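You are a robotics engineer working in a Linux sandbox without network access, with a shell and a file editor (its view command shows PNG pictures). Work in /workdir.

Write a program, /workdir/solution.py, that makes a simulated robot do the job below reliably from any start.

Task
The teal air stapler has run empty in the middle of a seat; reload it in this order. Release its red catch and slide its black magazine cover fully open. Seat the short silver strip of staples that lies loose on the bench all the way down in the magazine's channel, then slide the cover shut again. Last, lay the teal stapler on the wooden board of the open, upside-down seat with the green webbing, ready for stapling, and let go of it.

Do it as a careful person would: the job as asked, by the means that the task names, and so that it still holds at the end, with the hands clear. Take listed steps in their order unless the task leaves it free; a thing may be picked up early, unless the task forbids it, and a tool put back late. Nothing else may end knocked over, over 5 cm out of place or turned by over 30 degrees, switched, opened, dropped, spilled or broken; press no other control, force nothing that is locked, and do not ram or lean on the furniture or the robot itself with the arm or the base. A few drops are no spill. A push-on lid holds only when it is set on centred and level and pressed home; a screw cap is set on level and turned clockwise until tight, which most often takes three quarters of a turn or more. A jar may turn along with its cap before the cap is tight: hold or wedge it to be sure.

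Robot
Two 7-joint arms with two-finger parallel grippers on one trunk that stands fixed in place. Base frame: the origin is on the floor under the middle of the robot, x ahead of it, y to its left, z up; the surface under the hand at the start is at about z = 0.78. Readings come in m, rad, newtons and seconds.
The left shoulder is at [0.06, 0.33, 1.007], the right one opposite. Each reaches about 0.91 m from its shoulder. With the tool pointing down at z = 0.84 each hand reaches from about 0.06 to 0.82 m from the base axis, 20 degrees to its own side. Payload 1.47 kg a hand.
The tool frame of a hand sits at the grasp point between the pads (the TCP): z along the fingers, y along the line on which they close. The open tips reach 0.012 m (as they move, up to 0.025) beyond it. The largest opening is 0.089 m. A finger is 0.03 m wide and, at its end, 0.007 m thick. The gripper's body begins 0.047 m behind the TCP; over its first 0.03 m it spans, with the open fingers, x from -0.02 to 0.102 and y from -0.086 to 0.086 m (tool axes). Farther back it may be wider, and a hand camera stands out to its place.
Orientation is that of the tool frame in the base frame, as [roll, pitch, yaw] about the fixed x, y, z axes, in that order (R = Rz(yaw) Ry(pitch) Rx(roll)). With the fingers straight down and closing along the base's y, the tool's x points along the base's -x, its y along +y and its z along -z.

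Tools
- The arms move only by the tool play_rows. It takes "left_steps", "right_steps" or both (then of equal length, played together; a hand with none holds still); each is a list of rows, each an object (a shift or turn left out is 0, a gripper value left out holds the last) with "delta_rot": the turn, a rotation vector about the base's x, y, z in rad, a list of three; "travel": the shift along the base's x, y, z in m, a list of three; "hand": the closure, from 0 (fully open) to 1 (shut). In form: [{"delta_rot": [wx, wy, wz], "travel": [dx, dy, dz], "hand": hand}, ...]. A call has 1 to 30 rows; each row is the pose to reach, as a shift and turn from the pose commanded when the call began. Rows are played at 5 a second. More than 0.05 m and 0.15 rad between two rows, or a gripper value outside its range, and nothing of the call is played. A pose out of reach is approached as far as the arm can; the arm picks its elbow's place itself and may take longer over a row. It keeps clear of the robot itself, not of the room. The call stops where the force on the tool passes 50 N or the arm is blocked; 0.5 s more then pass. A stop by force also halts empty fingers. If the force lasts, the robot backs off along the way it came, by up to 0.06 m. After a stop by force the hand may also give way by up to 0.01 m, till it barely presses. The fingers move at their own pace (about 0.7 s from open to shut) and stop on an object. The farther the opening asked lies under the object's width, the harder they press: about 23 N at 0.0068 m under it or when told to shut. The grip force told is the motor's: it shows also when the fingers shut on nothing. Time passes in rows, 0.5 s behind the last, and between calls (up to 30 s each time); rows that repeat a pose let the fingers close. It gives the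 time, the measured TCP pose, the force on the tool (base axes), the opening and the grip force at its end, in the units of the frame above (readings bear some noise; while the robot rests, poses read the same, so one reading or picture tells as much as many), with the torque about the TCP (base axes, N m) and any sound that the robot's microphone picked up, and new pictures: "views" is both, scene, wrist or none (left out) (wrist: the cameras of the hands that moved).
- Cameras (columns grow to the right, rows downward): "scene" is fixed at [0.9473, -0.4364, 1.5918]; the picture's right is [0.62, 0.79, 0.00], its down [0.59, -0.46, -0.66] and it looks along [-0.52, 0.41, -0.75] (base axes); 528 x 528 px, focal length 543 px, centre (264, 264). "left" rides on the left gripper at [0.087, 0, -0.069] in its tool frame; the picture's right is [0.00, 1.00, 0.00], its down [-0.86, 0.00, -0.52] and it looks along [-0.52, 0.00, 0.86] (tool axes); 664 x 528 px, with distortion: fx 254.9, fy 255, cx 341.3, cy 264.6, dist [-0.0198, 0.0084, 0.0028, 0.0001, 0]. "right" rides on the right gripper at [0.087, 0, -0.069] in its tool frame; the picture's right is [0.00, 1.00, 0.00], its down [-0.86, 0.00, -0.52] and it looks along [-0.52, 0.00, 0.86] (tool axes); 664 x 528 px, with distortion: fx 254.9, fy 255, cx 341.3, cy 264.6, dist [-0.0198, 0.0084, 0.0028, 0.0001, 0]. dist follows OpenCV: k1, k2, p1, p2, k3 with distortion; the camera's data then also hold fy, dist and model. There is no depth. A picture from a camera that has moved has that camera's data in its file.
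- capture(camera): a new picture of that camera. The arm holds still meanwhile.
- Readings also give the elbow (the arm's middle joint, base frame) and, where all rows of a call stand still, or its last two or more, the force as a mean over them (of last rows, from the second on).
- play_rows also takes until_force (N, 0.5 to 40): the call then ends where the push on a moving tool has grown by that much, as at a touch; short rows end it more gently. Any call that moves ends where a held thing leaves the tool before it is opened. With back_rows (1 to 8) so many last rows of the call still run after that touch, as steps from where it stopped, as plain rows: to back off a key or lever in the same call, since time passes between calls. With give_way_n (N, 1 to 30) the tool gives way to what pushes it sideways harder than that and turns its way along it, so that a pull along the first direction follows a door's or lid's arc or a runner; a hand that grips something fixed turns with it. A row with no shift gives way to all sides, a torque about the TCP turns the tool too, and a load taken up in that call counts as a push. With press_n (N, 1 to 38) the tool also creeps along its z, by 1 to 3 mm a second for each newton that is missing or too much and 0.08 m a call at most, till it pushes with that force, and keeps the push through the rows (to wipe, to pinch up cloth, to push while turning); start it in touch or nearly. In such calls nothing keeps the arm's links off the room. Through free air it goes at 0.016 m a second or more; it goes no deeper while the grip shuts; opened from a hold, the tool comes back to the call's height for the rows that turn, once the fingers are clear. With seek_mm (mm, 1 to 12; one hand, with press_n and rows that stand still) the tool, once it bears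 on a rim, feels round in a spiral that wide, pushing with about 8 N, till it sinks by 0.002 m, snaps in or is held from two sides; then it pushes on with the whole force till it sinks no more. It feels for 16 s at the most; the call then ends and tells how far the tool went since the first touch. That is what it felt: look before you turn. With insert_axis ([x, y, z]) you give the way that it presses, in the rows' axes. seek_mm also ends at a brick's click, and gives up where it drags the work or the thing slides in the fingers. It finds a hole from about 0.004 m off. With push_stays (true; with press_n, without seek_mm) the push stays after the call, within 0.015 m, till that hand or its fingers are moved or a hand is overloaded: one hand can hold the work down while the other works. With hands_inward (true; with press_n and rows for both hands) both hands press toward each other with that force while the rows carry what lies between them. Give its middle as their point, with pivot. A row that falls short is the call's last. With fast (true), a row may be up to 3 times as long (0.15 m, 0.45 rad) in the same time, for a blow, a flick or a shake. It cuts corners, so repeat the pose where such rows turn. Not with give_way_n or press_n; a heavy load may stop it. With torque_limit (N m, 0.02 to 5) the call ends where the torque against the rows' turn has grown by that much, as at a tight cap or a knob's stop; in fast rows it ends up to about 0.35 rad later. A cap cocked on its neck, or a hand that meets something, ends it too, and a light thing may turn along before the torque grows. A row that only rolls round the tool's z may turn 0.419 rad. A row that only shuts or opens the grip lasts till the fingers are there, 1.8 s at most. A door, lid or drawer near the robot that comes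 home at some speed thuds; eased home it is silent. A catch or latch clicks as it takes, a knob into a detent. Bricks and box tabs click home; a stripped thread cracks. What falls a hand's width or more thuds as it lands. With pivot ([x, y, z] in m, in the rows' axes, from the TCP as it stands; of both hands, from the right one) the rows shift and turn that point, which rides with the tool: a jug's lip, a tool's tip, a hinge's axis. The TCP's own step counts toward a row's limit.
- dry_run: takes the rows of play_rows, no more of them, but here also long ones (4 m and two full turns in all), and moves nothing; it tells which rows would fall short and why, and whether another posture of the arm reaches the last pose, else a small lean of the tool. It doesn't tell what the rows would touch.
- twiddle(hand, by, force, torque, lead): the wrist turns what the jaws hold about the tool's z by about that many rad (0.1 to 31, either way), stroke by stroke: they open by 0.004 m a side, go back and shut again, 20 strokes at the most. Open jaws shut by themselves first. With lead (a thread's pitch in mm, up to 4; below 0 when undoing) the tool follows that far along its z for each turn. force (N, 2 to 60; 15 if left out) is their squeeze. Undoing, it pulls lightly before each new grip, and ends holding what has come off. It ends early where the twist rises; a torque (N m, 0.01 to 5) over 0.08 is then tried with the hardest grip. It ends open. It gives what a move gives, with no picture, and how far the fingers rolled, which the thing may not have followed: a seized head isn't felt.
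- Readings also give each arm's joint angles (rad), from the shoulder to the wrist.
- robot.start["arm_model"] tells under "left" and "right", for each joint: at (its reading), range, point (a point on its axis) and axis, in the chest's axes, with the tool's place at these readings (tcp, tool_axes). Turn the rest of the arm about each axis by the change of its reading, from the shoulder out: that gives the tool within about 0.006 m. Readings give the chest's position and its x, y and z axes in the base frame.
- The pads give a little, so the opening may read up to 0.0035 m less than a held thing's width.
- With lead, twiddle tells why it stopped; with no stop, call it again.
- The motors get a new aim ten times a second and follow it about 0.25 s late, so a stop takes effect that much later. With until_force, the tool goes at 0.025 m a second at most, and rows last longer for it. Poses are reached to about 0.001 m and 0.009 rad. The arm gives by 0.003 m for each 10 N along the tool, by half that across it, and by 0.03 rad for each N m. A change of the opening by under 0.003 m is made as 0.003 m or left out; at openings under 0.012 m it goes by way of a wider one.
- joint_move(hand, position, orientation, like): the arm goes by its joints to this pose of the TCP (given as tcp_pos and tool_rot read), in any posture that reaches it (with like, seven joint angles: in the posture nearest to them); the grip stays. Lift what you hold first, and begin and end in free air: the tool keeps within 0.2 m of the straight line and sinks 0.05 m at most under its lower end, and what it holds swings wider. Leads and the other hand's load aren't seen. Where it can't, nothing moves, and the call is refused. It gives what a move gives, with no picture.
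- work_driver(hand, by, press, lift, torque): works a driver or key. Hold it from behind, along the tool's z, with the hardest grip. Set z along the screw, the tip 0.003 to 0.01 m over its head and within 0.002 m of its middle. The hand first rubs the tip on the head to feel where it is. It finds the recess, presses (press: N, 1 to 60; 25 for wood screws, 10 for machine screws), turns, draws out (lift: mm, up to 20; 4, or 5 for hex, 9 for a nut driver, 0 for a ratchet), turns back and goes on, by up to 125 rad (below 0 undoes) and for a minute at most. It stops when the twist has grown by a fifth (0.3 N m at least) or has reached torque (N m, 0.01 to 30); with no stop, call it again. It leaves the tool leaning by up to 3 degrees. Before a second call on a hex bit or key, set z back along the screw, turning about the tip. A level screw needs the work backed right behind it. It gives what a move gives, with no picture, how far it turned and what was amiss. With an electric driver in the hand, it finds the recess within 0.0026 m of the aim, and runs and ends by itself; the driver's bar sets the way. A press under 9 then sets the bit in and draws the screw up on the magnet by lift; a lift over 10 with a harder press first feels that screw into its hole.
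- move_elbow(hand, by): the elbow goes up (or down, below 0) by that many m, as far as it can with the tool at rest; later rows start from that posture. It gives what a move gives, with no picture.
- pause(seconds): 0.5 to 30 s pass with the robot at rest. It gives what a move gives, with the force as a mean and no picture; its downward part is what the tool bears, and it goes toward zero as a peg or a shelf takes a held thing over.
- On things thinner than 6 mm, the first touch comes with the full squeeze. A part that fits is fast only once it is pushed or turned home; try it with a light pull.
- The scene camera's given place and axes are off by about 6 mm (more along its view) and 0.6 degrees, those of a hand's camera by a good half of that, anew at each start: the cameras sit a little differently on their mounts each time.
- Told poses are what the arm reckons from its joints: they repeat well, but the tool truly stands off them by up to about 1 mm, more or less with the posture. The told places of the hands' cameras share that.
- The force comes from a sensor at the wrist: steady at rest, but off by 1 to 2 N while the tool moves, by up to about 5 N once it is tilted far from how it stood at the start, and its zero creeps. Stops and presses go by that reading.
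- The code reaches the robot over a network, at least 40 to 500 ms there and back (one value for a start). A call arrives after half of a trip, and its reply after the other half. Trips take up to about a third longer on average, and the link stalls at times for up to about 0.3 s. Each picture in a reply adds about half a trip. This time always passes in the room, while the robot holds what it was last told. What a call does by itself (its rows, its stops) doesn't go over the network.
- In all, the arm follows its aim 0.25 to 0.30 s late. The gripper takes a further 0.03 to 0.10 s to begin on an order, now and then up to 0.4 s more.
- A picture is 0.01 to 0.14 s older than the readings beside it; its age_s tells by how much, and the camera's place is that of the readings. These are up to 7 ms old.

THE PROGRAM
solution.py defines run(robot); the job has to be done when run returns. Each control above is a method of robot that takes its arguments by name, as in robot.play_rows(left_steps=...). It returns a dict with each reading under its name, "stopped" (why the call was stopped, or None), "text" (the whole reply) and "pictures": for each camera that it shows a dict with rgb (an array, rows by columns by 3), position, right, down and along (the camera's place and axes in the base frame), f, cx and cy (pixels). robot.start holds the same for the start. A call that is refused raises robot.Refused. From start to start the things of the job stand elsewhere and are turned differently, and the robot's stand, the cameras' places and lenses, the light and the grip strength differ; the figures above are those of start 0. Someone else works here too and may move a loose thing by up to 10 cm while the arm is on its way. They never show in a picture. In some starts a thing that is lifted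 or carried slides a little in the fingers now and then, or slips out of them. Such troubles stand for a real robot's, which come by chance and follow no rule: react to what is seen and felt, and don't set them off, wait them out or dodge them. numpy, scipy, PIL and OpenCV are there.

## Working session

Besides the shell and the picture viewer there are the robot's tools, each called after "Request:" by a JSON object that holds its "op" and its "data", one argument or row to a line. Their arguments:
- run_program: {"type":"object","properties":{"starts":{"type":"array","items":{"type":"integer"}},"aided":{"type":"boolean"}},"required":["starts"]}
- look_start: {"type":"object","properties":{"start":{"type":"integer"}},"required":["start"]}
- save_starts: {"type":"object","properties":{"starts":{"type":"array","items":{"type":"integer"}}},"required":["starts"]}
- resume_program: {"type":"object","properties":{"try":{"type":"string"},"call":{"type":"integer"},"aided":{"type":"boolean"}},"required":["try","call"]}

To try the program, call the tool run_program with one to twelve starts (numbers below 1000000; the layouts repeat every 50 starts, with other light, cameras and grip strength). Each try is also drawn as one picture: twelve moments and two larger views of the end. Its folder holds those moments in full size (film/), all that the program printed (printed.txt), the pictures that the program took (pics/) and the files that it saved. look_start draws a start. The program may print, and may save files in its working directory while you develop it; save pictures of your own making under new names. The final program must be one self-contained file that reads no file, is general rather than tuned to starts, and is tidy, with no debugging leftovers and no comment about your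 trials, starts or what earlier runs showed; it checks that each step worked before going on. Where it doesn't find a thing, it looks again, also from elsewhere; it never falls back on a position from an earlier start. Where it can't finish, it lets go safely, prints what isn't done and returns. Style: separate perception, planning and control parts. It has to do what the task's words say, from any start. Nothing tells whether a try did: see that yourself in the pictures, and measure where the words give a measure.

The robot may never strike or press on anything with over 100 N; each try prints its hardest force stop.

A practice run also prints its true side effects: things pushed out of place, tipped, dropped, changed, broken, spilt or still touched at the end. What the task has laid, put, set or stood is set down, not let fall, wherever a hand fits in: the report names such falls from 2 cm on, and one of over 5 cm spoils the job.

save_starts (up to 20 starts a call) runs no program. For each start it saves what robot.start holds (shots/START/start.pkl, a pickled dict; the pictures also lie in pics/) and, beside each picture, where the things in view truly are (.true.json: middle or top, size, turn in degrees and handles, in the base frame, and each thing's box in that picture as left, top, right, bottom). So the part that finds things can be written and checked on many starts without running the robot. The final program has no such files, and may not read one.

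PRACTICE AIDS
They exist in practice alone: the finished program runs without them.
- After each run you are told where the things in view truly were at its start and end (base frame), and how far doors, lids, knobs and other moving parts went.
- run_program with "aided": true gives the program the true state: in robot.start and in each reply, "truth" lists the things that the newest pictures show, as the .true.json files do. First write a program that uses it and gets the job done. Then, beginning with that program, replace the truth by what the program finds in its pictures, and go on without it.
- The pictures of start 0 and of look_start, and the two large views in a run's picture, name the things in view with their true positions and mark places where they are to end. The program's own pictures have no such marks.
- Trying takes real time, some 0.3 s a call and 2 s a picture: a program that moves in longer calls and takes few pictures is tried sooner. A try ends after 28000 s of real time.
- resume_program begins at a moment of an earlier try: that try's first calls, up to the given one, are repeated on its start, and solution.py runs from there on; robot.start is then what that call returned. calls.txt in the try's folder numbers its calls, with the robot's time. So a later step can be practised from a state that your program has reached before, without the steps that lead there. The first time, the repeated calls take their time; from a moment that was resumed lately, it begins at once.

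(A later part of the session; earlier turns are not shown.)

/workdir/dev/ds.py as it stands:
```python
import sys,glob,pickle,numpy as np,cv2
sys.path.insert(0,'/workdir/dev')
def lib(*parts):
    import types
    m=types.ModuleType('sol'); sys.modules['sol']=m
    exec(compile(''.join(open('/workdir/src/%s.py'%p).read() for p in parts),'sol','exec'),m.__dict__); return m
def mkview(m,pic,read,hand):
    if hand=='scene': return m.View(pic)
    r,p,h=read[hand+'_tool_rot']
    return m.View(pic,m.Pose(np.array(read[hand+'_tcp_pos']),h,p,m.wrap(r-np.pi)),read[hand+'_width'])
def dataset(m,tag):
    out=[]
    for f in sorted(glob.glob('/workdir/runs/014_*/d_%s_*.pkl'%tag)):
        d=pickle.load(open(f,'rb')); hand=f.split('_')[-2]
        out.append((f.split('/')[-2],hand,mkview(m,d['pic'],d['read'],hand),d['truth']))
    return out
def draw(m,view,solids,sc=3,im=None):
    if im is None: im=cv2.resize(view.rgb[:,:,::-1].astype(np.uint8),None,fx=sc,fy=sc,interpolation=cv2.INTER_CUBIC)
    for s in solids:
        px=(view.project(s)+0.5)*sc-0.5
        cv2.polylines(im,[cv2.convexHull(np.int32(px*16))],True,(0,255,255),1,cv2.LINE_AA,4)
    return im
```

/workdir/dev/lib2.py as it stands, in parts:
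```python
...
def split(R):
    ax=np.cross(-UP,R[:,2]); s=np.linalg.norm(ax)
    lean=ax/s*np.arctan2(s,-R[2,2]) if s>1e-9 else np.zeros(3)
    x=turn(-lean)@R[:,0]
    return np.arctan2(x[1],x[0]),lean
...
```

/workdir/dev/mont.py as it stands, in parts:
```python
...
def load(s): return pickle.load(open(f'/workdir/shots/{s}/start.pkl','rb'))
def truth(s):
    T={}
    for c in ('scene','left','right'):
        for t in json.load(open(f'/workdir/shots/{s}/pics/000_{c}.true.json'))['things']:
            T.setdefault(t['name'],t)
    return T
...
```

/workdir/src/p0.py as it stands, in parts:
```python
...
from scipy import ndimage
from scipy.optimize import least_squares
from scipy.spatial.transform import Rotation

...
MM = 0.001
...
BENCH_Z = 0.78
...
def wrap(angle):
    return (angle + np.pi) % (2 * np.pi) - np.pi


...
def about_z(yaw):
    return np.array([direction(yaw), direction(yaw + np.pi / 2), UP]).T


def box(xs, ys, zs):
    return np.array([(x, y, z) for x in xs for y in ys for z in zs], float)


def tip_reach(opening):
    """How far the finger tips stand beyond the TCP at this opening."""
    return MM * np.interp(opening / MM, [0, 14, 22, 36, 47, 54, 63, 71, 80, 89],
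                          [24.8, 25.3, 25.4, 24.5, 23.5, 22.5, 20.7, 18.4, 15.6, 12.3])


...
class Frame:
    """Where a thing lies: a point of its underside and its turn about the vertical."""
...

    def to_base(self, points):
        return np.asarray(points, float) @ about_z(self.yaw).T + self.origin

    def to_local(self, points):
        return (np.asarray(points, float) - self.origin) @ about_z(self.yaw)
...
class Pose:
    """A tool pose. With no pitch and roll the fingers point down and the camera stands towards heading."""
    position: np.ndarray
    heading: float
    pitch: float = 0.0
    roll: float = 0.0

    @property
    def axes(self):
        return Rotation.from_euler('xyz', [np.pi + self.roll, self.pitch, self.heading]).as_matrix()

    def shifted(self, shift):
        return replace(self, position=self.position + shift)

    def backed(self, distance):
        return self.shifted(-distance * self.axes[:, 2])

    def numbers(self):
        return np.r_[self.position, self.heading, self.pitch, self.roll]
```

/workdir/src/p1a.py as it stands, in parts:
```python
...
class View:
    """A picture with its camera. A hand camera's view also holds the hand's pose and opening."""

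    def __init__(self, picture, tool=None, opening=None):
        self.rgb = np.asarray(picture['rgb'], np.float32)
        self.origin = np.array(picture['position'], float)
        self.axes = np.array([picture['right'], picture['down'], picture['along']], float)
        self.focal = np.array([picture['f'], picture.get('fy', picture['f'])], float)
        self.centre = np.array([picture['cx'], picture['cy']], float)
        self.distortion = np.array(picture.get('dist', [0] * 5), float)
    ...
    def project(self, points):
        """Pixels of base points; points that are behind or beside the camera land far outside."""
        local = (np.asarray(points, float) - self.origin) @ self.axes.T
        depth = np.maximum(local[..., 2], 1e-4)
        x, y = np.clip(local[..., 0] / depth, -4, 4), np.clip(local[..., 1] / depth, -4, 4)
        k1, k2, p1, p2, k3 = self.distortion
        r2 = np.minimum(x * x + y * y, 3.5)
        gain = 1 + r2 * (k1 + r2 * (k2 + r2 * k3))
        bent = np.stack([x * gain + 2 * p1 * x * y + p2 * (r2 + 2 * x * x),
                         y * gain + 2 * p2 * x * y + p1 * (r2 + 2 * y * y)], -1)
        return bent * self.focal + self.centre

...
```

View /workdir/dev/m.png

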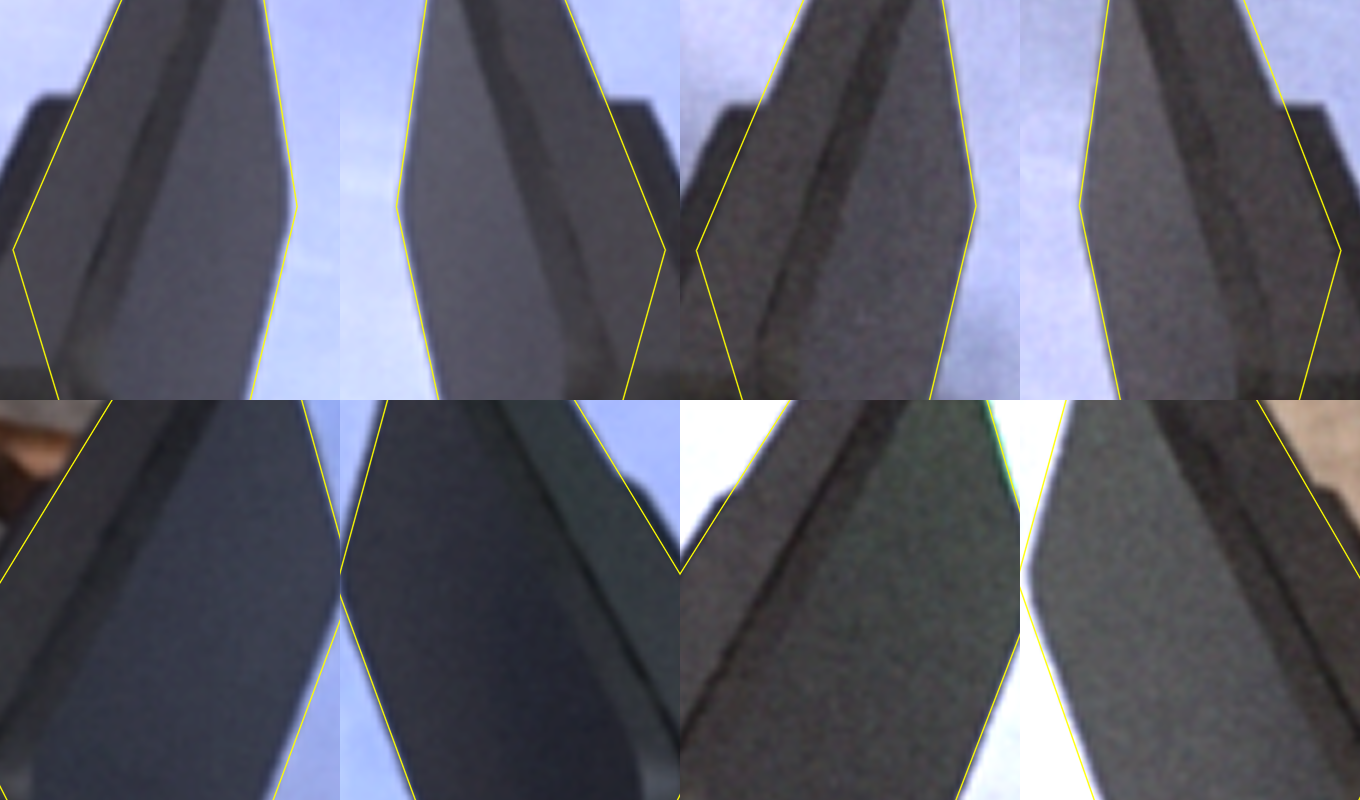

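```bash
cd /workdir; cat > src/p1.py <<'E'
# ======================================================================================================
# Perception: cameras and outline fitting
# ======================================================================================================

COLOUR_WEIGHTS = {'teal': (-1, 1, 0), 'red': (1, -1, 0), 'dark': (-0.33, -0.33, -0.33), 'light': (1, 0, 0)}
LEAST_EDGE = 9.0    # smallest colour step that counts as an edge
EDGE_NOISE = 1.5    # px; generous, as neighbouring edge points err alike


@dataclass(frozen=True)
class Mount:
    """How a camera sits off its told place: shift and turn in its own axes, and their covariance."""
    offset: np.ndarray
    covariance: np.ndarray

    @staticmethod
    def unknown(shift, turn):
        return Mount(np.zeros(6), np.diag([shift] * 3 + [turn] * 3) ** 2)


@dataclass(frozen=True)
class Solid:
    """A convex, evenly coloured part. Its outline is used where the corners' trust averages above 0."""
    corners: np.ndarray
    colour: str
    trust: np.ndarray = None


class View:
    """A picture with its camera. A hand camera's view also holds the hand's pose and opening."""

    def __init__(self, picture, mount, tool=None, opening=None):
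        self.rgb = np.asarray(picture['rgb'], np.float32)
        self.focal = np.array([picture['f'], picture.get('fy', picture['f'])], float)
        self.centre = np.array([picture['cx'], picture['cy']], float)
        self.distortion = np.array(picture.get('dist', [0] * 5), float)
        self.mount, self.tool, self.opening = mount, tool, opening
        self._told = (np.array(picture['position'], float),
                      np.array([picture['right'], picture['down'], picture['along']], float))
        self._channels = {}
        self._sit(mount.offset)
        self.clear = self._clear_of_gripper()

    def _sit(self, offset):
        origin, axes = self._told
        self.origin = origin + offset[:3] @ axes
        self.axes = Rotation.from_rotvec(offset[3:]).as_matrix().T @ axes

    def with_offset(self, offset):
        view = copy.copy(self)
        view._sit(offset)
        return view

    def project(self, points):
        """Pixels of base points; points that are behind or beside the camera land far outside."""
        local = (np.asarray(points, float) - self.origin) @ self.axes.T
        depth = np.maximum(local[..., 2], 1e-4)
        x, y = np.clip(local[..., 0] / depth, -4, 4), np.clip(local[..., 1] / depth, -4, 4)
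        k1, k2, p1, p2, k3 = self.distortion
        r2 = np.minimum(x * x + y * y, 3.5)
        gain = 1 + r2 * (k1 + r2 * (k2 + r2 * k3))
        bent = np.stack([x * gain + 2 * p1 * x * y + p2 * (r2 + 2 * x * x),
                         y * gain + 2 * p2 * x * y + p1 * (r2 + 2 * y * y)], -1)
        return bent * self.focal + self.centre

    def channel(self, colour):
        """The picture as one number per pixel that is high on things of this colour."""
        if colour not in self._channels:
            self._channels[colour] = cv2.GaussianBlur(self.rgb, (0, 0), 0.7) @ np.float32(COLOUR_WEIGHTS[colour])
        return self._channels[colour]

    def silhouette(self, solids):
        """1 on the pixels that these convex sets of base points cover."""
        mask = np.zeros(self.rgb.shape[:2], np.uint8)
        for corners in solids:
            cv2.fillConvexPoly(mask, cv2.convexHull(np.int32(self.project(corners).round())), 1)
        return mask

    def _clear_of_gripper(self):
        if self.tool is None:
            return np.ones(self.rgb.shape[:2], np.uint8)
        tip, half = tip_reach(self.opening), self.opening / 2
        solids = [box((-0.02, 0.03), (-0.05, 0.05), (-0.06, -0.046))]
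        for side in (-1, 1):
            solids.append(box((-0.017, 0.017), (side * (half - 0.001), side * (half + 0.009)), (-0.03, tip + 0.001)))
            solids.append(box((-0.017, 0.011), (side * half, side * (half + 0.017)), (-0.03, tip - 0.007)))
            solids.append(np.vstack([box((-0.02, 0.018), (side * half, side * (half + 0.019)), (tip - 0.036,)),
                                     box((-0.02, 0.018), (side * half / 2, side * (half / 2 + 0.052)), (-0.052,))]))
        return 1 - self.silhouette([self.tool.to_base(corners) for corners in solids])


def sample(image, pixels):
    """Values of an image at an array of pixels (rows, columns, 2); 0 outside the image."""
    pixels = np.float32(pixels)
    return cv2.remap(image, pixels[..., 0], pixels[..., 1], cv2.INTER_LINEAR, borderMode=cv2.BORDER_CONSTANT)


class TopView:
    """A view redrawn from straight above, true to scale for what lies at one height."""

    def __init__(self, view, height, cell, xs=(0.15, 1.05), ys=(-0.7, 0.7)):
        self.cell, self.corner = cell, np.array([xs[0], ys[0], height])
        x, y = np.meshgrid(np.arange(*xs, cell), np.arange(*ys, cell))
        self.points = np.stack([x, y, np.full_like(x, height)], -1)
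        self.pixels = view.project(self.points)
        self.rgb = sample(view.rgb, self.pixels)
        self.seen = sample(view.clear, self.pixels) > 0

    def share(self, colour):
        """How strongly each cell has this colour, whatever its brightness."""
        return self.seen * (self.rgb @ np.float32(COLOUR_WEIGHTS[colour])) / (self.rgb.sum(-1) + 40)

    def blobs(self, mask, least_area, most_area):
        """The connected patches of a mask, each as its smallest rectangle: (frame, length, width, area)."""
        found = []
        for contour in cv2.findContours(np.uint8(mask), cv2.RETR_EXTERNAL, cv2.CHAIN_APPROX_NONE)[0]:
            area = (cv2.contourArea(contour) + len(contour) / 2) * self.cell ** 2
            if least_area <= area <= most_area:
                centre, (length, width), angle = cv2.minAreaRect(contour)
                if width > length:
                    length, width, angle = width, length, angle + 90
                frame = Frame(self.corner + self.cell * np.r_[centre, 0], np.radians(angle))
                found.append((frame, (length + 1) * self.cell, (width + 1) * self.cell, area))
        return found

    def at(self, image, points):
        """The values that an image of this top view has at some base points."""
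        cells = ((np.asarray(points) - self.corner)[..., 1::-1] / self.cell).round().astype(int)
        cells = cells.clip(0, np.array(image.shape[:2]) - 1)
        return image[cells[..., 0], cells[..., 1]]

    def cloth(self):
        """The cells that show the bench's blue cloth."""
        rgb = cv2.GaussianBlur(self.rgb, (0, 0), 1.0)
        blue = (rgb[..., 2] - rgb[..., 1]) / (rgb[..., 2] + rgb[..., 1] + 20)
        if not self.seen.any():
            return self.seen
        return self.seen & (blue > np.percentile(blue[self.seen], 90) - 0.055)


def outline_samples(view, solid, spacing=3.0):
    """Points along the outline of a solid, as weights of its corners, and their outward normals."""
    pixels = view.project(solid.corners)
    hull = cv2.convexHull(np.float32(pixels), returnPoints=False).ravel()
    weights, normals = [], []
    for a, b in zip(hull, np.roll(hull, -1)):
        side = pixels[b] - pixels[a]
        length = np.linalg.norm(side) + 1e-9
        count = int(np.clip(round(length / spacing), 1, 40))
        along = (np.arange(count) + 0.5) / count
        share = np.zeros((count, len(pixels)))
        share[:, a] += 1 - along
        share[:, b] += along
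        weights.append(share)
        normals.append(np.tile([side[1] / length, -side[0] / length], (count, 1)))
    return np.vstack(weights), np.vstack(normals)


def match_outline(view, solid, reach, clear):
    """Looks along the normals of a solid's outline for where its colour ends.

    Gives corner weights, normal and edge pixel of the points with an edge, and the number of points in sight.
    """
    weights, normals = outline_samples(view, solid)
    pixels = view.project(weights @ solid.corners)
    steps = np.arange(-reach - 1.5, reach + 1.6, 0.5)
    lines = pixels[:, None] + steps[:, None] * normals[:, None]
    in_sight = sample(clear, lines).min(axis=1) > 0
    if solid.trust is not None:
        in_sight &= weights @ solid.trust > 0
    profile = sample(view.channel(solid.colour), lines)
    drop, steps = profile[:, :-4] - profile[:, 4:], steps[2:-2]
    best = np.argmax(drop * (1 - 0.3 * (steps / (reach + 1)) ** 2), axis=1).clip(1, len(steps) - 2)
    before, peak, after = (drop[np.arange(len(drop)), best + k] for k in (-1, 0, 1))
    shift = steps[best] + 0.25 * ((after - before) / np.maximum(2 * peak - before - after, 1e-3)).clip(-2, 2)
    found = in_sight & (peak > LEAST_EDGE) & (peak > 0.97 * np.maximum(before, after))
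    return weights[found], normals[found], (pixels + shift[:, None] * normals)[found], int(in_sight.sum())


@dataclass(frozen=True)
class Fit:
    values: np.ndarray      # the model's parameters
    mount: Mount
    matched: np.ndarray     # for each solid: outline points that lie on an edge of the picture
    in_sight: np.ndarray    # for each solid: outline points that could be checked


def fit_solids(view, solids_at, guess, spread, reaches, clear=None):
    """Moves a model's parameters, and the camera within its uncertainty, till the outlines lie on edges."""
    clear = view.clear if clear is None else clear
    start = np.r_[view.mount.offset, guess]
    prior = block_diag(np.linalg.inv(view.mount.covariance), np.diag(1 / np.square(spread)))
    state = start.copy()

    def misses(at, matches):
        camera = view.with_offset(at[:6])
        return [((camera.project(weights @ solid.corners) - edges) * normals).sum(axis=1)
                for solid, (weights, normals, edges, _) in zip(solids_at(at[6:]), matches)]

    for reach in reaches:
        camera = view.with_offset(state[:6])
        matches = [match_outline(camera, solid, reach, clear) for solid in solids_at(state[6:])]
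        miss = np.concatenate(misses(state, matches))
        slope = np.array([(np.concatenate(misses(state + nudge, matches)) - miss) / 1e-6
                          for nudge in 1e-6 * np.eye(len(state))]).T
        step = np.zeros(len(state))
        for scale in (1.0, 0.6, 0.4, 0.3, 0.3):
            weight = 1 / (1 + ((miss + slope @ step) / (scale * reach)) ** 2) / EDGE_NOISE ** 2
            information = slope.T @ (slope * weight[:, None]) + prior
            step = np.linalg.solve(information, -slope.T @ (weight * miss) - prior @ (state - start))
        state = state + step
    return Fit(state[6:], Mount(state[:6], np.linalg.inv(information)[:6, :6]),
               np.array([(abs(miss) < 1.2).sum() for miss in misses(state, matches)]),
               np.array([match[3] for match in matches]))


def calibrate(view):
    """The mount of a hand camera, from where it sees its own empty fingers; None if they don't stand out."""
    def fingers(values):
        tip, half = tip_reach(view.opening) + values[1], view.opening / 2 + values[0]
        trust = np.array([0.01, 1, -3, 1, -3, 1, -3, 1])
        return [Solid(view.tool.to_base(box((-0.015, 0.0146), (side * half, side * (half + 0.0075)),
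                                            (tip - 0.03, tip))), 'dark', trust) for side in (-1, 1)]

    whole = np.ones_like(view.clear)
    fits = [fit_solids(view, fingers, [0.0003, -0.001], [0.0004, 0.0003], reaches, whole)
            for reaches in ((22, 14, 8, 4, 2, 2), (12, 8, 4, 2, 2))]
    fit = max(fits, key=lambda each: each.matched.sum())
    return fit.mount if (fit.matched > 0.55 * fit.in_sight).all() else None


# ======================================================================================================
# Perception: the things of the job
# ======================================================================================================

# The stapler lies on its side. In its frame x runs from the head to the hose, y from handle to magazine.
HEAD_OUTLINE = MM * np.array([(-123.5, -49.6), (-126.7, 2.1), (-121.6, 31.5), (-100.4, 32.0),
                              (-82.3, 21.9), (-72.2, -0.4), (-66.3, -36.1), (-74.4, -49.7)])
HEAD = np.vstack([np.c_[HEAD_OUTLINE, np.full(8, z)] for z in (0.004, 0.044)])
LABEL = MM * box((-103.0, -55.6), (41.5, 60.7), (33.1,))
CATCH = MM * np.vstack([box((56.4, 72.9), (15.3, 30.8), (32.7, 43.2)), box((57.7, 71.6), (16.6, 29.5), (44.5,))])
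COUPLING = MM * np.array([(x, -22.0 + 10.6 * np.cos(a), 22.6 + 10.6 * np.sin(a))
                          for x in (86.3, 114.4) for a in np.arange(12) * np.pi / 6])
STAPLER_HULL = MM * box((-134, 125), (-74, 72), (0, 46))
COVER_TRAVEL, CATCH_TRAVEL = 0.095, 0.010
CHANNEL_Y, CHANNEL_RIM, CHANNEL_XS = 0.0511, 0.029, (-0.108, -0.016)
STRIP_SIZE = MM * np.array([40.0, 12.0, 6.0])
BOARD_Z = BENCH_Z + 0.07


@dataclass(frozen=True)
class Stapler(Frame):
    """cover and catch tell how far these are slid open; each is None where it wasn't seen."""
    cover: float = None
    catch: float = None
    score: float = 0.0


def stapler_solids(frame, cover, catch):
    return [Solid(frame.to_base(HEAD), 'teal', np.repeat([-4.0, 1.0], 8)),
            Solid(frame.to_base(LABEL + [cover, 0, 0]), 'teal'),
            Solid(frame.to_base(CATCH - [0, catch, 0]), 'red'),
            Solid(frame.to_base(COUPLING), 'red')]


def label_shift(view, frame):
    """How far along the magazine the cover's teal label shows best."""
    shifts = np.arange(0, COVER_TRAVEL + 0.001, 0.0025)
    patch = box(np.linspace(-0.102, -0.057, 12), np.linspace(0.043, 0.059, 7), (0.033,))
    pixels = view.project(frame.to_base(patch + np.multiply.outer(shifts, [1, 0, 0])[:, None]))
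    return shifts[np.argmax(sample(view.channel('teal'), pixels).mean(axis=1))]


def fit_stapler(view, guess, reaches=(10, 6, 3, 2)):
    """The stapler's exact place and state from a guess of its place; None if the picture doesn't bear it out."""
    def frame_at(values):
        return Frame(np.r_[values[:2], guess.origin[2]], values[2])

    values = np.r_[guess.origin[:2], guess.yaw, 0.0, CATCH_TRAVEL / 2]
    for stage in (reaches[:2], reaches[1:]):
        values[3] = label_shift(view, frame_at(values))
        fit = fit_solids(view, lambda v: stapler_solids(frame_at(v), v[3], v[4]), values,
                         [0.02, 0.02, 0.2, 0.01, 0.01], stage)
        values = fit.values.copy()
    _, label, catch, _ = seen = (fit.in_sight >= 8) & (fit.matched > 0.45 * fit.in_sight)
    score = fit.matched.sum() / max(fit.in_sight.sum(), 1)
    if not seen[0] or seen.sum() < 3 or score < 0.6:
        return None
    frame = frame_at(values)
    return Stapler(frame.origin, wrap(frame.yaw), values[3] if label else None, values[4] if catch else None, score)


def find_stapler(view, level=BENCH_Z):
    """Pairs teal and red patches as head and catch or coupling, and gives the best fit; None if there is none."""
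    top = TopView(view, level + 0.035, 0.003)
    teal = ndimage.binary_opening((top.share('teal') > 0.055) & (top.rgb[..., 1] > 70), iterations=2)
    red = top.share('red') > 0.15
    head = HEAD.mean(axis=0)
    found = []
    for teal_patch, *_ in top.blobs(teal, 0.0012, 0.013):
        for red_patch, *_ in top.blobs(red, 0.00008, 0.0022):
            link = red_patch.origin - teal_patch.origin
            for part in (COUPLING, CATCH):
                model = (part.mean(axis=0) - head)[:2]
                if abs(np.linalg.norm(link) - np.linalg.norm(model)) < 0.025:
                    yaw = np.arctan2(link[1], link[0]) - np.arctan2(model[1], model[0])
                    origin = red_patch.origin - about_z(yaw) @ part.mean(axis=0)
                    found.append(fit_stapler(view, Frame(np.r_[origin[:2], level], yaw)))
    return max(filter(None, found), key=lambda stapler: stapler.score, default=None)


def find_strips(view, xs=(0.25, 0.95), ys=(-0.65, 0.15)):
    """Light bars of the strip's size that lie free on the cloth, the likeliest first."""
    top = TopView(view, BENCH_Z + 0.005, 0.001, xs, ys)
    red = top.rgb[..., 0]
    ground = cv2.medianBlur(np.uint8(red), 61).astype(np.float32)
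    lift = np.where(top.seen, red / (ground + 5) - 1, 0)
    light = (lift > 0.13) & (lift > 0.45 * ndimage.maximum_filter(lift, 9))
    light = cv2.morphologyEx(np.uint8(light), cv2.MORPH_OPEN, cv2.getStructuringElement(cv2.MORPH_ELLIPSE, (5, 5)))
    cloth = top.cloth()
    angles = np.linspace(0, 2 * np.pi, 36, endpoint=False)
    ring = np.c_[0.033 * np.cos(angles), 0.019 * np.sin(angles), 0 * angles]
    found = []
    for frame, length, width, area in top.blobs(light, 0.00018, 0.0011):
        warmth = top.at(top.rgb, frame.to_base(box(np.linspace(-0.012, 0.012, 7), (0,), (0,)))).mean(axis=0)
        on_cloth = top.at(cloth, frame.to_base(ring)).mean()
        if (0.034 < length < 0.052 and width < 0.024 and area > 0.68 * length * width and on_cloth > 0.55
                and warmth[0] < 1.12 * warmth[2]):
            oddness = abs(length - 0.041) / 0.005 + abs(width - 0.014) / 0.005 + 4 * (1 - on_cloth)
            found.append((oddness, Frame(np.r_[frame.origin[:2], BENCH_Z], frame.yaw)))
    return [frame for _, frame in sorted(found, key=lambda each: each[0])]


def fit_strip(view, guess):
    """The exact place of the strip on the bench. Its sides mirror light or dark, so their lit depth is left free."""
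    length, width, height = STRIP_SIZE

    def strip(values):
        corners = box((-length / 2, length / 2), (-width / 2, width / 2), (height - values[3], height))
        return [Solid(Frame(np.r_[values[:2], BENCH_Z], values[2]).to_base(corners), 'light')]

    fit = fit_solids(view, strip, [*guess.origin[:2], guess.yaw, height / 2], [0.01, 0.01, 0.2, 0.002], (6, 4, 2, 2))
    if fit.matched[0] < max(12, 0.5 * fit.in_sight[0]):
        return None
    return Frame(np.r_[fit.values[:2], BENCH_Z], fit.values[2])


@dataclass(frozen=True)
class Seat(Frame):
    """The open seat, at the middle of the webbed hole in its board; hole holds the hole's half sides."""
    hole: np.ndarray = None
    bare: tuple = ()    # the quarter turns of the frame whose +y side is bare wood

    def turned(self, quarters):
        hole = self.hole[::-1] if quarters % 2 else self.hole
        return Seat(self.origin, wrap(self.yaw + quarters * np.pi / 2), hole)


def find_seat(view):
    """The green webbing in its frame of light wood; None if it isn't in the picture."""
    top = TopView(view, BOARD_Z, 0.004)
    green = ndimage.binary_closing(top.share('teal') > 0.05, iterations=3)
    wood = top.seen & (top.rgb[..., 0] > 130) & (top.rgb[..., 0] - top.rgb[..., 2] > 25)
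    for patch, length, width, _ in sorted(top.blobs(green, 0.02, 0.09), key=lambda blob: -blob[3]):
        def hole(values):
            corners = box((-values[3], values[3]), (-values[4], values[4]), (0,))
            return [Solid(Frame(np.r_[values[:2], BOARD_Z], values[2]).to_base(corners), 'dark')]

        fit = fit_solids(view, hole, [*patch.origin[:2], patch.yaw, length / 2, width / 2],
                         [0.03, 0.03, 0.2, 0.02, 0.02], (22, 14, 8, 4, 2))
        seat = Seat(np.r_[fit.values[:2], BOARD_Z], fit.values[2], fit.values[3:])
        bare = []
        for quarters in range(4):
            side = seat.turned(quarters)
            plank = side.to_base(box(np.linspace(-0.1, 0.1, 15), side.hole[1] + np.linspace(0.045, 0.075, 4), (0,)))
            if top.at(wood, plank).sum() > max(15, 0.6 * top.at(top.seen, plank).sum()):
                bare.append(quarters)
        if bare and fit.matched[0] > max(60, 0.6 * fit.in_sight[0]):
            return replace(seat, bare=tuple(bare))
    return None


E
python3 - <<'E'
s=open('/workdir/src/p0.py').read()
s=s.replace("from scipy.optimize import least_squares\n","from scipy.linalg import block_diag\n")
s=s.replace("""    def shifted(self, shift):""","""    def to_base(self, points):
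        return np.asarray(points, float) @ self.axes.T + self.position

    def shifted(self, shift):""")
open('/workdir/src/p0.py','w').write(s)
s=open('/workdir/dev/ds.py').read()
s=s.replace("""def mkview(m,pic,read,hand):
    if hand=='scene': return m.View(pic)""","""def mkview(m,pic,read,hand,mount=None):
    if hand=='scene': return m.View(pic,m.Mount.unknown(0.006,0.01))""")
s=s.replace("return m.View(pic,m.Pose(","return m.View(pic,mount or m.Mount.unknown(0.003,0.006),m.Pose(")
s=s.replace("def dataset(m,tag):","def dataset(m,tag,mounts={}):").replace("mkview(m,d['pic'],d['read'],hand),","mkview(m,d['pic'],d['read'],hand,mounts.get((f.split('/')[-2],hand))),")
open('/workdir/dev/ds.py','w').write(s)
E
cd dev; cat > t4.py <<'E'
from ds import *; from mont import load,truth
import time
m=lib('p0','p1'); np.set_printoptions(linewidth=200,suppress=True,precision=1)
def err(f,t,key='centre',mod=360):
    if f is None: return '   ---   '
    d=(f.origin-t[key])[:2]*1000; return '%4.1f/%4.1f'%(np.linalg.norm(d),(np.degrees(f.yaw)-t['yaw']+mod/2)%mod-mod/2)
t0=time.time()
for s in range(30):
    st=load(s); T=truth(s); o=[]
    sh=np.array(T['board of the open seat']['top'])-[0.524,0.308,0.85]; strip={'centre':sh+[0.61,-0.34,0.783],'yaw':-28}
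    for cam in ('left','right','scene'):
        v=mkview(m,st['pictures'][cam],st,cam); c=''
        if cam!='scene':
            mt=m.calibrate(v); c='c' if mt else 'NOCAL'
            v=mkview(m,st['pictures'][cam],st,cam,mt)
        a=m.find_stapler(v); ss=m.find_strips(v); se=m.find_seat(v)
        o.append('%s st %s %s sp%d %s se %s %s'%(c,err(a,T['air stapler']),'%.2f'%a.score if a else '    ',len(ss),err(ss[0] if ss else None,strip,mod=180),err(se,T['board of the open seat'],'top',90),len(se.bare) if se else ' '))
    print('%2d'%s,' | '.join(o))
print(time.time()-t0)
E
python3 t4.py
```

```text
 0 c st  1.8/-0.8 0.99 sp1  5.1/-0.1 se  6.2/ 3.1 2 | c st  0.8/-0.7 0.93 sp1  1.7/ 0.7 se    ---      |  st  0.9/-0.3 0.96 sp1  2.6/ 0.2 se  8.8/ 0.6 3
 1 c st  1.5/-0.1 0.96 sp1  2.3/-0.3 se  4.3/ 0.9 3 | c st    ---         sp1  4.7/ 1.4 se    ---      |  st  8.4/ 1.2 0.86 sp1 10.4/-1.7 se  2.9/ 1.3 3
 2 c st  0.7/-0.2 0.88 sp1  1.4/ 1.4 se  5.2/ 1.1 3 | c st  1.0/-0.3 0.94 sp1  2.5/ 1.4 se    ---      |  st 23.1/-1.0 0.99 sp1 21.3/-1.1 se 30.1/ 0.8 2
 3 c st    ---         sp2  5.4/-0.3 se  2.1/ 1.1 3 | c st  0.5/-0.4 0.91 sp1  0.6/-0.3 se  9.0/ 2.0 2 |  st  9.9/-0.5 0.92 sp1  3.7/ 0.1 se 18.2/ 1.7 2
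 4 c st  0.4/ 0.1 0.90 sp1  0.7/-0.2 se 27.3/ 1.4 2 | c st  0.7/ 0.1 0.94 sp2  1.5/ 0.1 se    ---      |  st  2.0/ 0.1 0.95 sp1  6.5/ 0.4 se 10.7/ 1.2 3
 5 c st  2.5/ 0.0 0.87 sp1  5.7/-1.1 se 10.1/ 0.9 2 | c st  1.2/-0.1 1.00 sp1  2.2/ 1.4 se    ---      |  st 13.3/-0.6 0.95 sp1 13.3/-0.3 se 14.7/ 0.2 3
 6 c st  2.1/-0.8 0.91 sp1  2.0/ 1.4 se  4.7/ 1.0 3 | c st  0.1/-0.3 0.92 sp1  1.6/ 1.4 se    ---      |  st 11.2/-0.3 0.94 sp1  9.7/-0.1 se 12.5/ 0.6 3
 7 c st  3.4/ 0.4 0.84 sp1  5.6/ 0.1 se  2.2/ 1.1 3 | c st  3.7/ 0.5 1.00 sp1  7.1/ 1.4 se    ---      |  st  5.4/ 0.7 0.90 sp1 15.1/ 0.4 se 30.9/ 1.5 3
 8 c st  0.3/ 0.3 0.93 sp1  2.5/-0.3 se  4.3/ 0.8 3 | c st  2.2/ 0.5 1.00 sp1  2.6/ 0.4 se    ---      |  st 11.2/-1.0 0.98 sp1  5.3/-1.5 se 18.0/-0.9 3
 9 c st  0.9/-0.3 0.87 sp1  1.2/-0.1 se 41.7/ 0.8 2 | c st  0.9/-0.0 0.94 sp1  0.7/-0.6 se    ---      |  st 15.3/-0.2 0.92 sp1 15.6/ 0.6 se 24.4/ 0.5 3
10 c st  0.2/-0.0 0.85 sp1  2.8/ 0.1 se  4.0/ 1.0 3 | c st  1.3/ 0.0 0.99 sp2  2.3/ 1.4 se    ---      |  st 11.5/-0.2 0.92 sp1 17.8/ 3.1 se 15.8/ 0.3 2
11 c st  0.7/-0.2 0.92 sp1  0.7/ 0.7 se  4.3/ 1.0 2 | c st  1.9/-0.2 0.94 sp1  2.6/-0.1 se    ---      |  st 10.3/-0.5 0.97 sp1 12.2/ 0.2 se 11.6/ 0.2 3
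12 c st  1.3/ 0.6 0.88 sp1  2.1/-0.3 se  9.1/ 1.8 2 | c st  1.8/ 0.5 0.95 sp1  2.2/ 1.4 se    ---      |  st 17.3/ 0.1 0.91 sp1 18.8/-0.6 se 21.0/ 0.6 2
13 c st    ---         sp1  5.7/-0.3 se  4.0/ 1.0 3 | c st  0.9/ 0.0 0.96 sp1  1.2/-0.6 se    ---      |  st  2.2/-0.1 0.89 sp1  3.9/-0.4 se  3.7/ 0.5 3
14 c st    ---         sp1  5.4/-0.6 se  6.8/ 0.9 3 | c st  2.0/-0.4 0.96 sp2  3.1/ 0.1 se    ---      |  st 16.0/-0.5 0.75 sp1 24.2/-0.8 se 11.9/ 0.9 3
15 c st  2.6/-0.4 1.00 sp1  5.3/-0.6 se  5.9/ 0.9 2 | c st  1.1/-0.3 0.95 sp1  4.3/ 0.6 se    ---      |  st 10.1/-0.4 0.88 sp0    ---    se 12.1/ 0.4 2
16 c st  1.0/ 0.4 0.96 sp1  2.7/ 0.4 se  7.3/ 1.3 2 | c st  0.7/ 0.3 0.94 sp1  1.5/ 0.4 se    ---      |  st  8.7/ 0.4 0.93 sp1  2.7/-0.3 se 18.6/ 1.6 3
17 c st  1.0/-0.4 0.92 sp1  1.5/-0.1 se 24.2/ 1.2 2 | c st  1.6/-0.0 1.00 sp2  2.4/-0.3 se    ---      |  st 15.7/-0.8 0.92 sp1 15.3/-0.3 se 18.4/ 0.3 3
18 c st  2.0/-0.0 0.99 sp1  2.4/ 0.4 se 13.6/ 1.0 2 | c st    ---         sp1  1.7/ 0.4 se    ---      |  st  9.6/ 0.3 0.92 sp0    ---    se 14.9/ 1.1 3
19 c st  0.7/-0.1 0.92 sp1  2.5/ 0.4 se  5.1/ 0.8 3 | c st  0.9/-0.1 1.00 sp1  1.9/-1.2 se    ---      |  st  7.6/-0.6 0.99 sp1 13.9/-0.1 se  9.6/-0.4 3
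20 c st  0.6/-0.4 0.97 sp1  3.2/-0.1 se  3.4/ 1.0 2 | c st  0.7/ 0.2 0.99 sp1  1.4/ 0.1 se    ---      |  st  9.0/ 0.2 1.00 sp1 10.0/ 0.2 se 19.8/ 0.7 3
21 c st  2.1/ 0.0 0.79 sp1  2.7/-0.3 se  5.6/ 3.6 2 | c st  1.2/-0.1 1.00 sp1  1.4/ 0.6 se    ---      |  st  9.5/-0.9 1.00 sp1  7.4/-1.1 se 12.2/-0.1 3
22 c st  3.1/-0.1 0.87 sp1  6.8/-0.3 se  2.5/ 0.7 3 | c st  1.0/ 0.6 0.97 sp1  2.0/ 1.4 se    ---      |  st  6.0/ 0.2 0.88 sp0    ---    se 42.7/ 1.8 3
23 c st    ---         sp1  2.3/-0.1 se  4.0/ 0.5 3 | c st  0.5/-0.1 0.99 sp2  1.3/ 0.2 se    ---      |  st 15.5/ 0.0 0.93 sp2 15.8/ 1.4 se 20.1/ 0.8 3
24 c st  1.7/ 0.2 0.87 sp1  5.8/-0.3 se  6.1/ 0.6 2 | NOCAL st  5.1/ 0.3 0.93 sp1 11.8/ 0.4 se    ---      |  st  7.7/ 0.7 0.88 sp1  7.0/ 0.6 se  6.6/ 1.8 3
25 c st  0.8/ 0.6 0.95 sp1  1.0/ 0.2 se  8.6/ 1.4 2 | c st  0.6/ 0.4 0.94 sp1  0.3/-0.3 se    ---      |  st  4.1/-0.1 1.00 sp1  8.5/ 0.4 se 10.2/ 0.5 3
26 c st  1.8/ 0.7 0.89 sp1  4.0/-0.3 se  9.3/ 0.9 3 | c st  1.0/ 0.6 0.96 sp2  1.5/-0.3 se    ---      |  st  9.7/ 1.0 0.93 sp1  7.0/ 1.4 se 10.6/ 1.3 3
27 c st  0.5/ 0.1 0.94 sp1  2.7/-1.5 se  3.5/ 0.6 3 | c st  1.8/ 0.4 0.94 sp2  2.6/ 0.2 se 18.7/ 1.0 2 |  st 14.8/ 0.3 0.91 sp1 18.3/ 0.4 se 23.2/ 0.9 3
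28 c st  0.4/ 0.1 0.88 sp1  1.0/ 0.7 se 30.9/ 0.8 3 | c st  0.3/ 0.3 0.99 sp2  0.7/ 0.4 se    ---      |  st 10.1/ 0.4 0.91 sp1 18.0/ 1.4 se 24.6/ 0.6 3
29 c st  2.0/ 0.5 0.88 sp1  4.1/ 0.5 se  9.4/ 0.7 2 | c st  2.0/ 0.4 0.99 sp3  3.3/ 0.1 se    ---      |  st  2.2/ 0.9 0.93 sp1  4.1/ 0.1 se  9.9/ 1.1 3
14.27112364768982
```

```bash
cd /workdir/dev; cat > t5.py <<'E'
from ds import *; from mont import load,truth
m=lib('p0','p1'); np.set_printoptions(linewidth=200,suppress=True,precision=1)
ims=[]
for s in range(30):
    st=load(s); T=truth(s); sh=np.array(T['board of the open seat']['top'])-[0.524,0.308,0.85]
    for cam in ('left','right','scene'):
        v=mkview(m,st['pictures'][cam],st,cam)
        for f in m.find_strips(v)[1:]:
            c=v.project(f.origin); ims.append(cv2.resize(cv2.getRectSubPix(v.rgb[:,:,::-1].astype(np.uint8),(60,60),tuple(c)),(180,180),interpolation=cv2.INTER_CUBIC)); print(s,cam,np.round((f.origin-sh)[:2]*1000),end='; ')
while len(ims)%6: ims.append(ims[0]*0)
cv2.imwrite('m.png',np.vstack([np.hstack(ims[i:i+6]) for i in range(0,len(ims),6)]))
print()
B=pickle.load(open('ba.pkl','rb')); mounts={}
for (run,hand),mt in B['mounts'].items():
    s=int(run.split('start')[1]); st=load(s); c=m.calibrate(mkview(m,st['pictures'][hand],st,hand)); mounts[run,hand]=c
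    print(run,hand,'cal',c.offset*1000,'ba',mt*1000)
E=[]
for (run,hand,v,T),(o,y) in zip(dataset(m,'st',mounts),B['frames']):
    a=m.fit_stapler(v,m.Frame(np.r_[o[:2]+[0.003,-0.002],0.78],y+0.02))
    if a is None: print('none',run,hand,end='; '); continue
    E.append(np.r_[((a.origin-o)@v.tool.axes)[:2]*1000,np.degrees(m.wrap(a.yaw-y)),(a.cover if a.cover is not None else np.nan)*1000,(a.catch if a.catch is not None else np.nan)*1000,a.score])
E=np.array(E); np.set_printoptions(precision=2); print('\nstapler tool x,y,yaw,cover,catch,score mean',np.nanmean(E,0),'sd',np.nanstd(E,0),'max',np.nanmax(abs(E),0),'minscore',E[:,5].min())
for run,hand,v,T in dataset(m,'strip',mounts):
    t=T['staple strip']; ss=m.find_strips(v); f=m.fit_strip(v,ss[0]) if ss else None
    print(len(ss),f and (((f.origin-t['centre'])@v.tool.axes)[:2]*1000,round((np.degrees(f.yaw)-t['yaw']+90)%180-90,1)),end='; ')
print()
for run,hand,v,T in dataset(m,'seat',mounts):
    t=T['board of the open seat']; f=m.find_seat(v)
    print(f and ((f.origin-t['top'])[:2]*1000,round(np.degrees(f.yaw),1),f.hole*1000,f.bare))
E
python3 t5.py
```

```text
3 left [316.  97.]; 4 right [ 726. -376.]; 10 right [ 319. -454.]; 10 right [315. 113.]; 10 right [ 721. -496.]; 10 right [ 675. -327.]; 14 right [ 319. -460.]; 15 right [ 323. -461.]; 15 right [ 840. -153.]; 17 left [318.  95.]; 17 right [ 679. -457.]; 18 right [ 723. -365.]; 20 right [ 850. -120.]; 22 left [ 766. -392.]; 23 right [854. -91.]; 23 scene [ 553. -630.]; 27 right [321. 114.]; 27 right [ 319. -454.]; 29 right [ 685. -341.]; 
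014_start1 left cal [ 0.6  1.2 -3.9 -0.8  0.8 -0.8] ba [ 0.4  1.9 -4.2  0.3  5.1 -2.2]
014_start1 right cal [ 2.1  0.4  0.7  0.3  0.6 -3.4] ba [1.1 1.6 0.2 4.4 0.9 0.1]
014_start10 left cal [-0.   3.  -0.4 -1.4  0.9 -0.5] ba [-0.2  3.1 -0.6  0.6  1.2 -1.8]
014_start10 right cal [-1.7 -1.2 -2.8 -0.6  0.5  2.1] ba [-1.9 -2.2 -3.2 -6.   4.2  1.9]
014_start25 left cal [ 2.7  1.1  5.7 -1.   2.9  2.7] ba [ 2.3  0.4  6.3 -6.2  3.9  3.5]
014_start25 right cal [ 1.9  0.7 -0.9 -0.5  0.5 -1. ] ba [ 1.9 -0.1 -1.6 -1.9  0.1  0.9]
none 014_start1 left; none 014_start1 right; none 014_start10 left; none 014_start10 left; none 014_start10 right; none 014_start25 left; 
stapler tool x,y,yaw,cover,catch,score mean [ 0.3   0.   -0.03  0.91 -0.06  0.92] sd [0.58 0.41 0.16 3.02 0.2  0.07] max [ 1.9   0.99  0.46 12.69  0.69  1.  ] minscore 0.6414141414141414
1 (array([-1.47,  0.8 ]), np.float64(0.1)); 1 (array([0.48, 1.87]), np.float64(0.4)); 1 (array([1.94, 0.76]), np.float64(0.1)); 2 (array([ 1.77, -0.42]), np.float64(0.0)); 1 (array([ 2.45, -0.62]), np.float64(-0.2)); 1 (array([ 1.19, -2.3 ]), np.float64(-0.0)); 1 (array([-1.22, -1.47]), np.float64(0.0)); 1 (array([-1.33,  0.31]), np.float64(-0.2)); 1 (array([-0.47, -0.63]), np.float64(0.1)); 1 (array([-0.79, -0.08]), np.float64(0.2)); 1 (array([-0.62,  0.63]), np.float64(0.1)); 1 (array([0.49, 0.62]), np.float64(0.6)); 
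None
(array([-2.72, -2.23]), np.float64(59.4), array([120.57, 106.7 ]), (1, 2, 3))
(array([-2.82,  0.87]), np.float64(59.7), array([120.89, 106.43]), (1, 2, 3))
(array([-15.16,   7.48]), np.float64(60.1), array([121.81,  93.67]), (1,))
(array([-3.78, -1.21]), np.float64(59.6), array([120.38, 106.63]), (1, 2, 3))
(array([-4.19,  0.11]), np.float64(59.9), array([120.69, 106.67]), (1, 3))
(array([-1.46,  1.38]), np.float64(60.3), array([121.57, 106.27]), (1,))
(array([-3.3 , -3.08]), np.float64(59.8), array([120.29, 106.47]), (1, 2, 3))
(array([-1.32,  0.31]), np.float64(59.9), array([120.93, 106.57]), (1, 2, 3))
```

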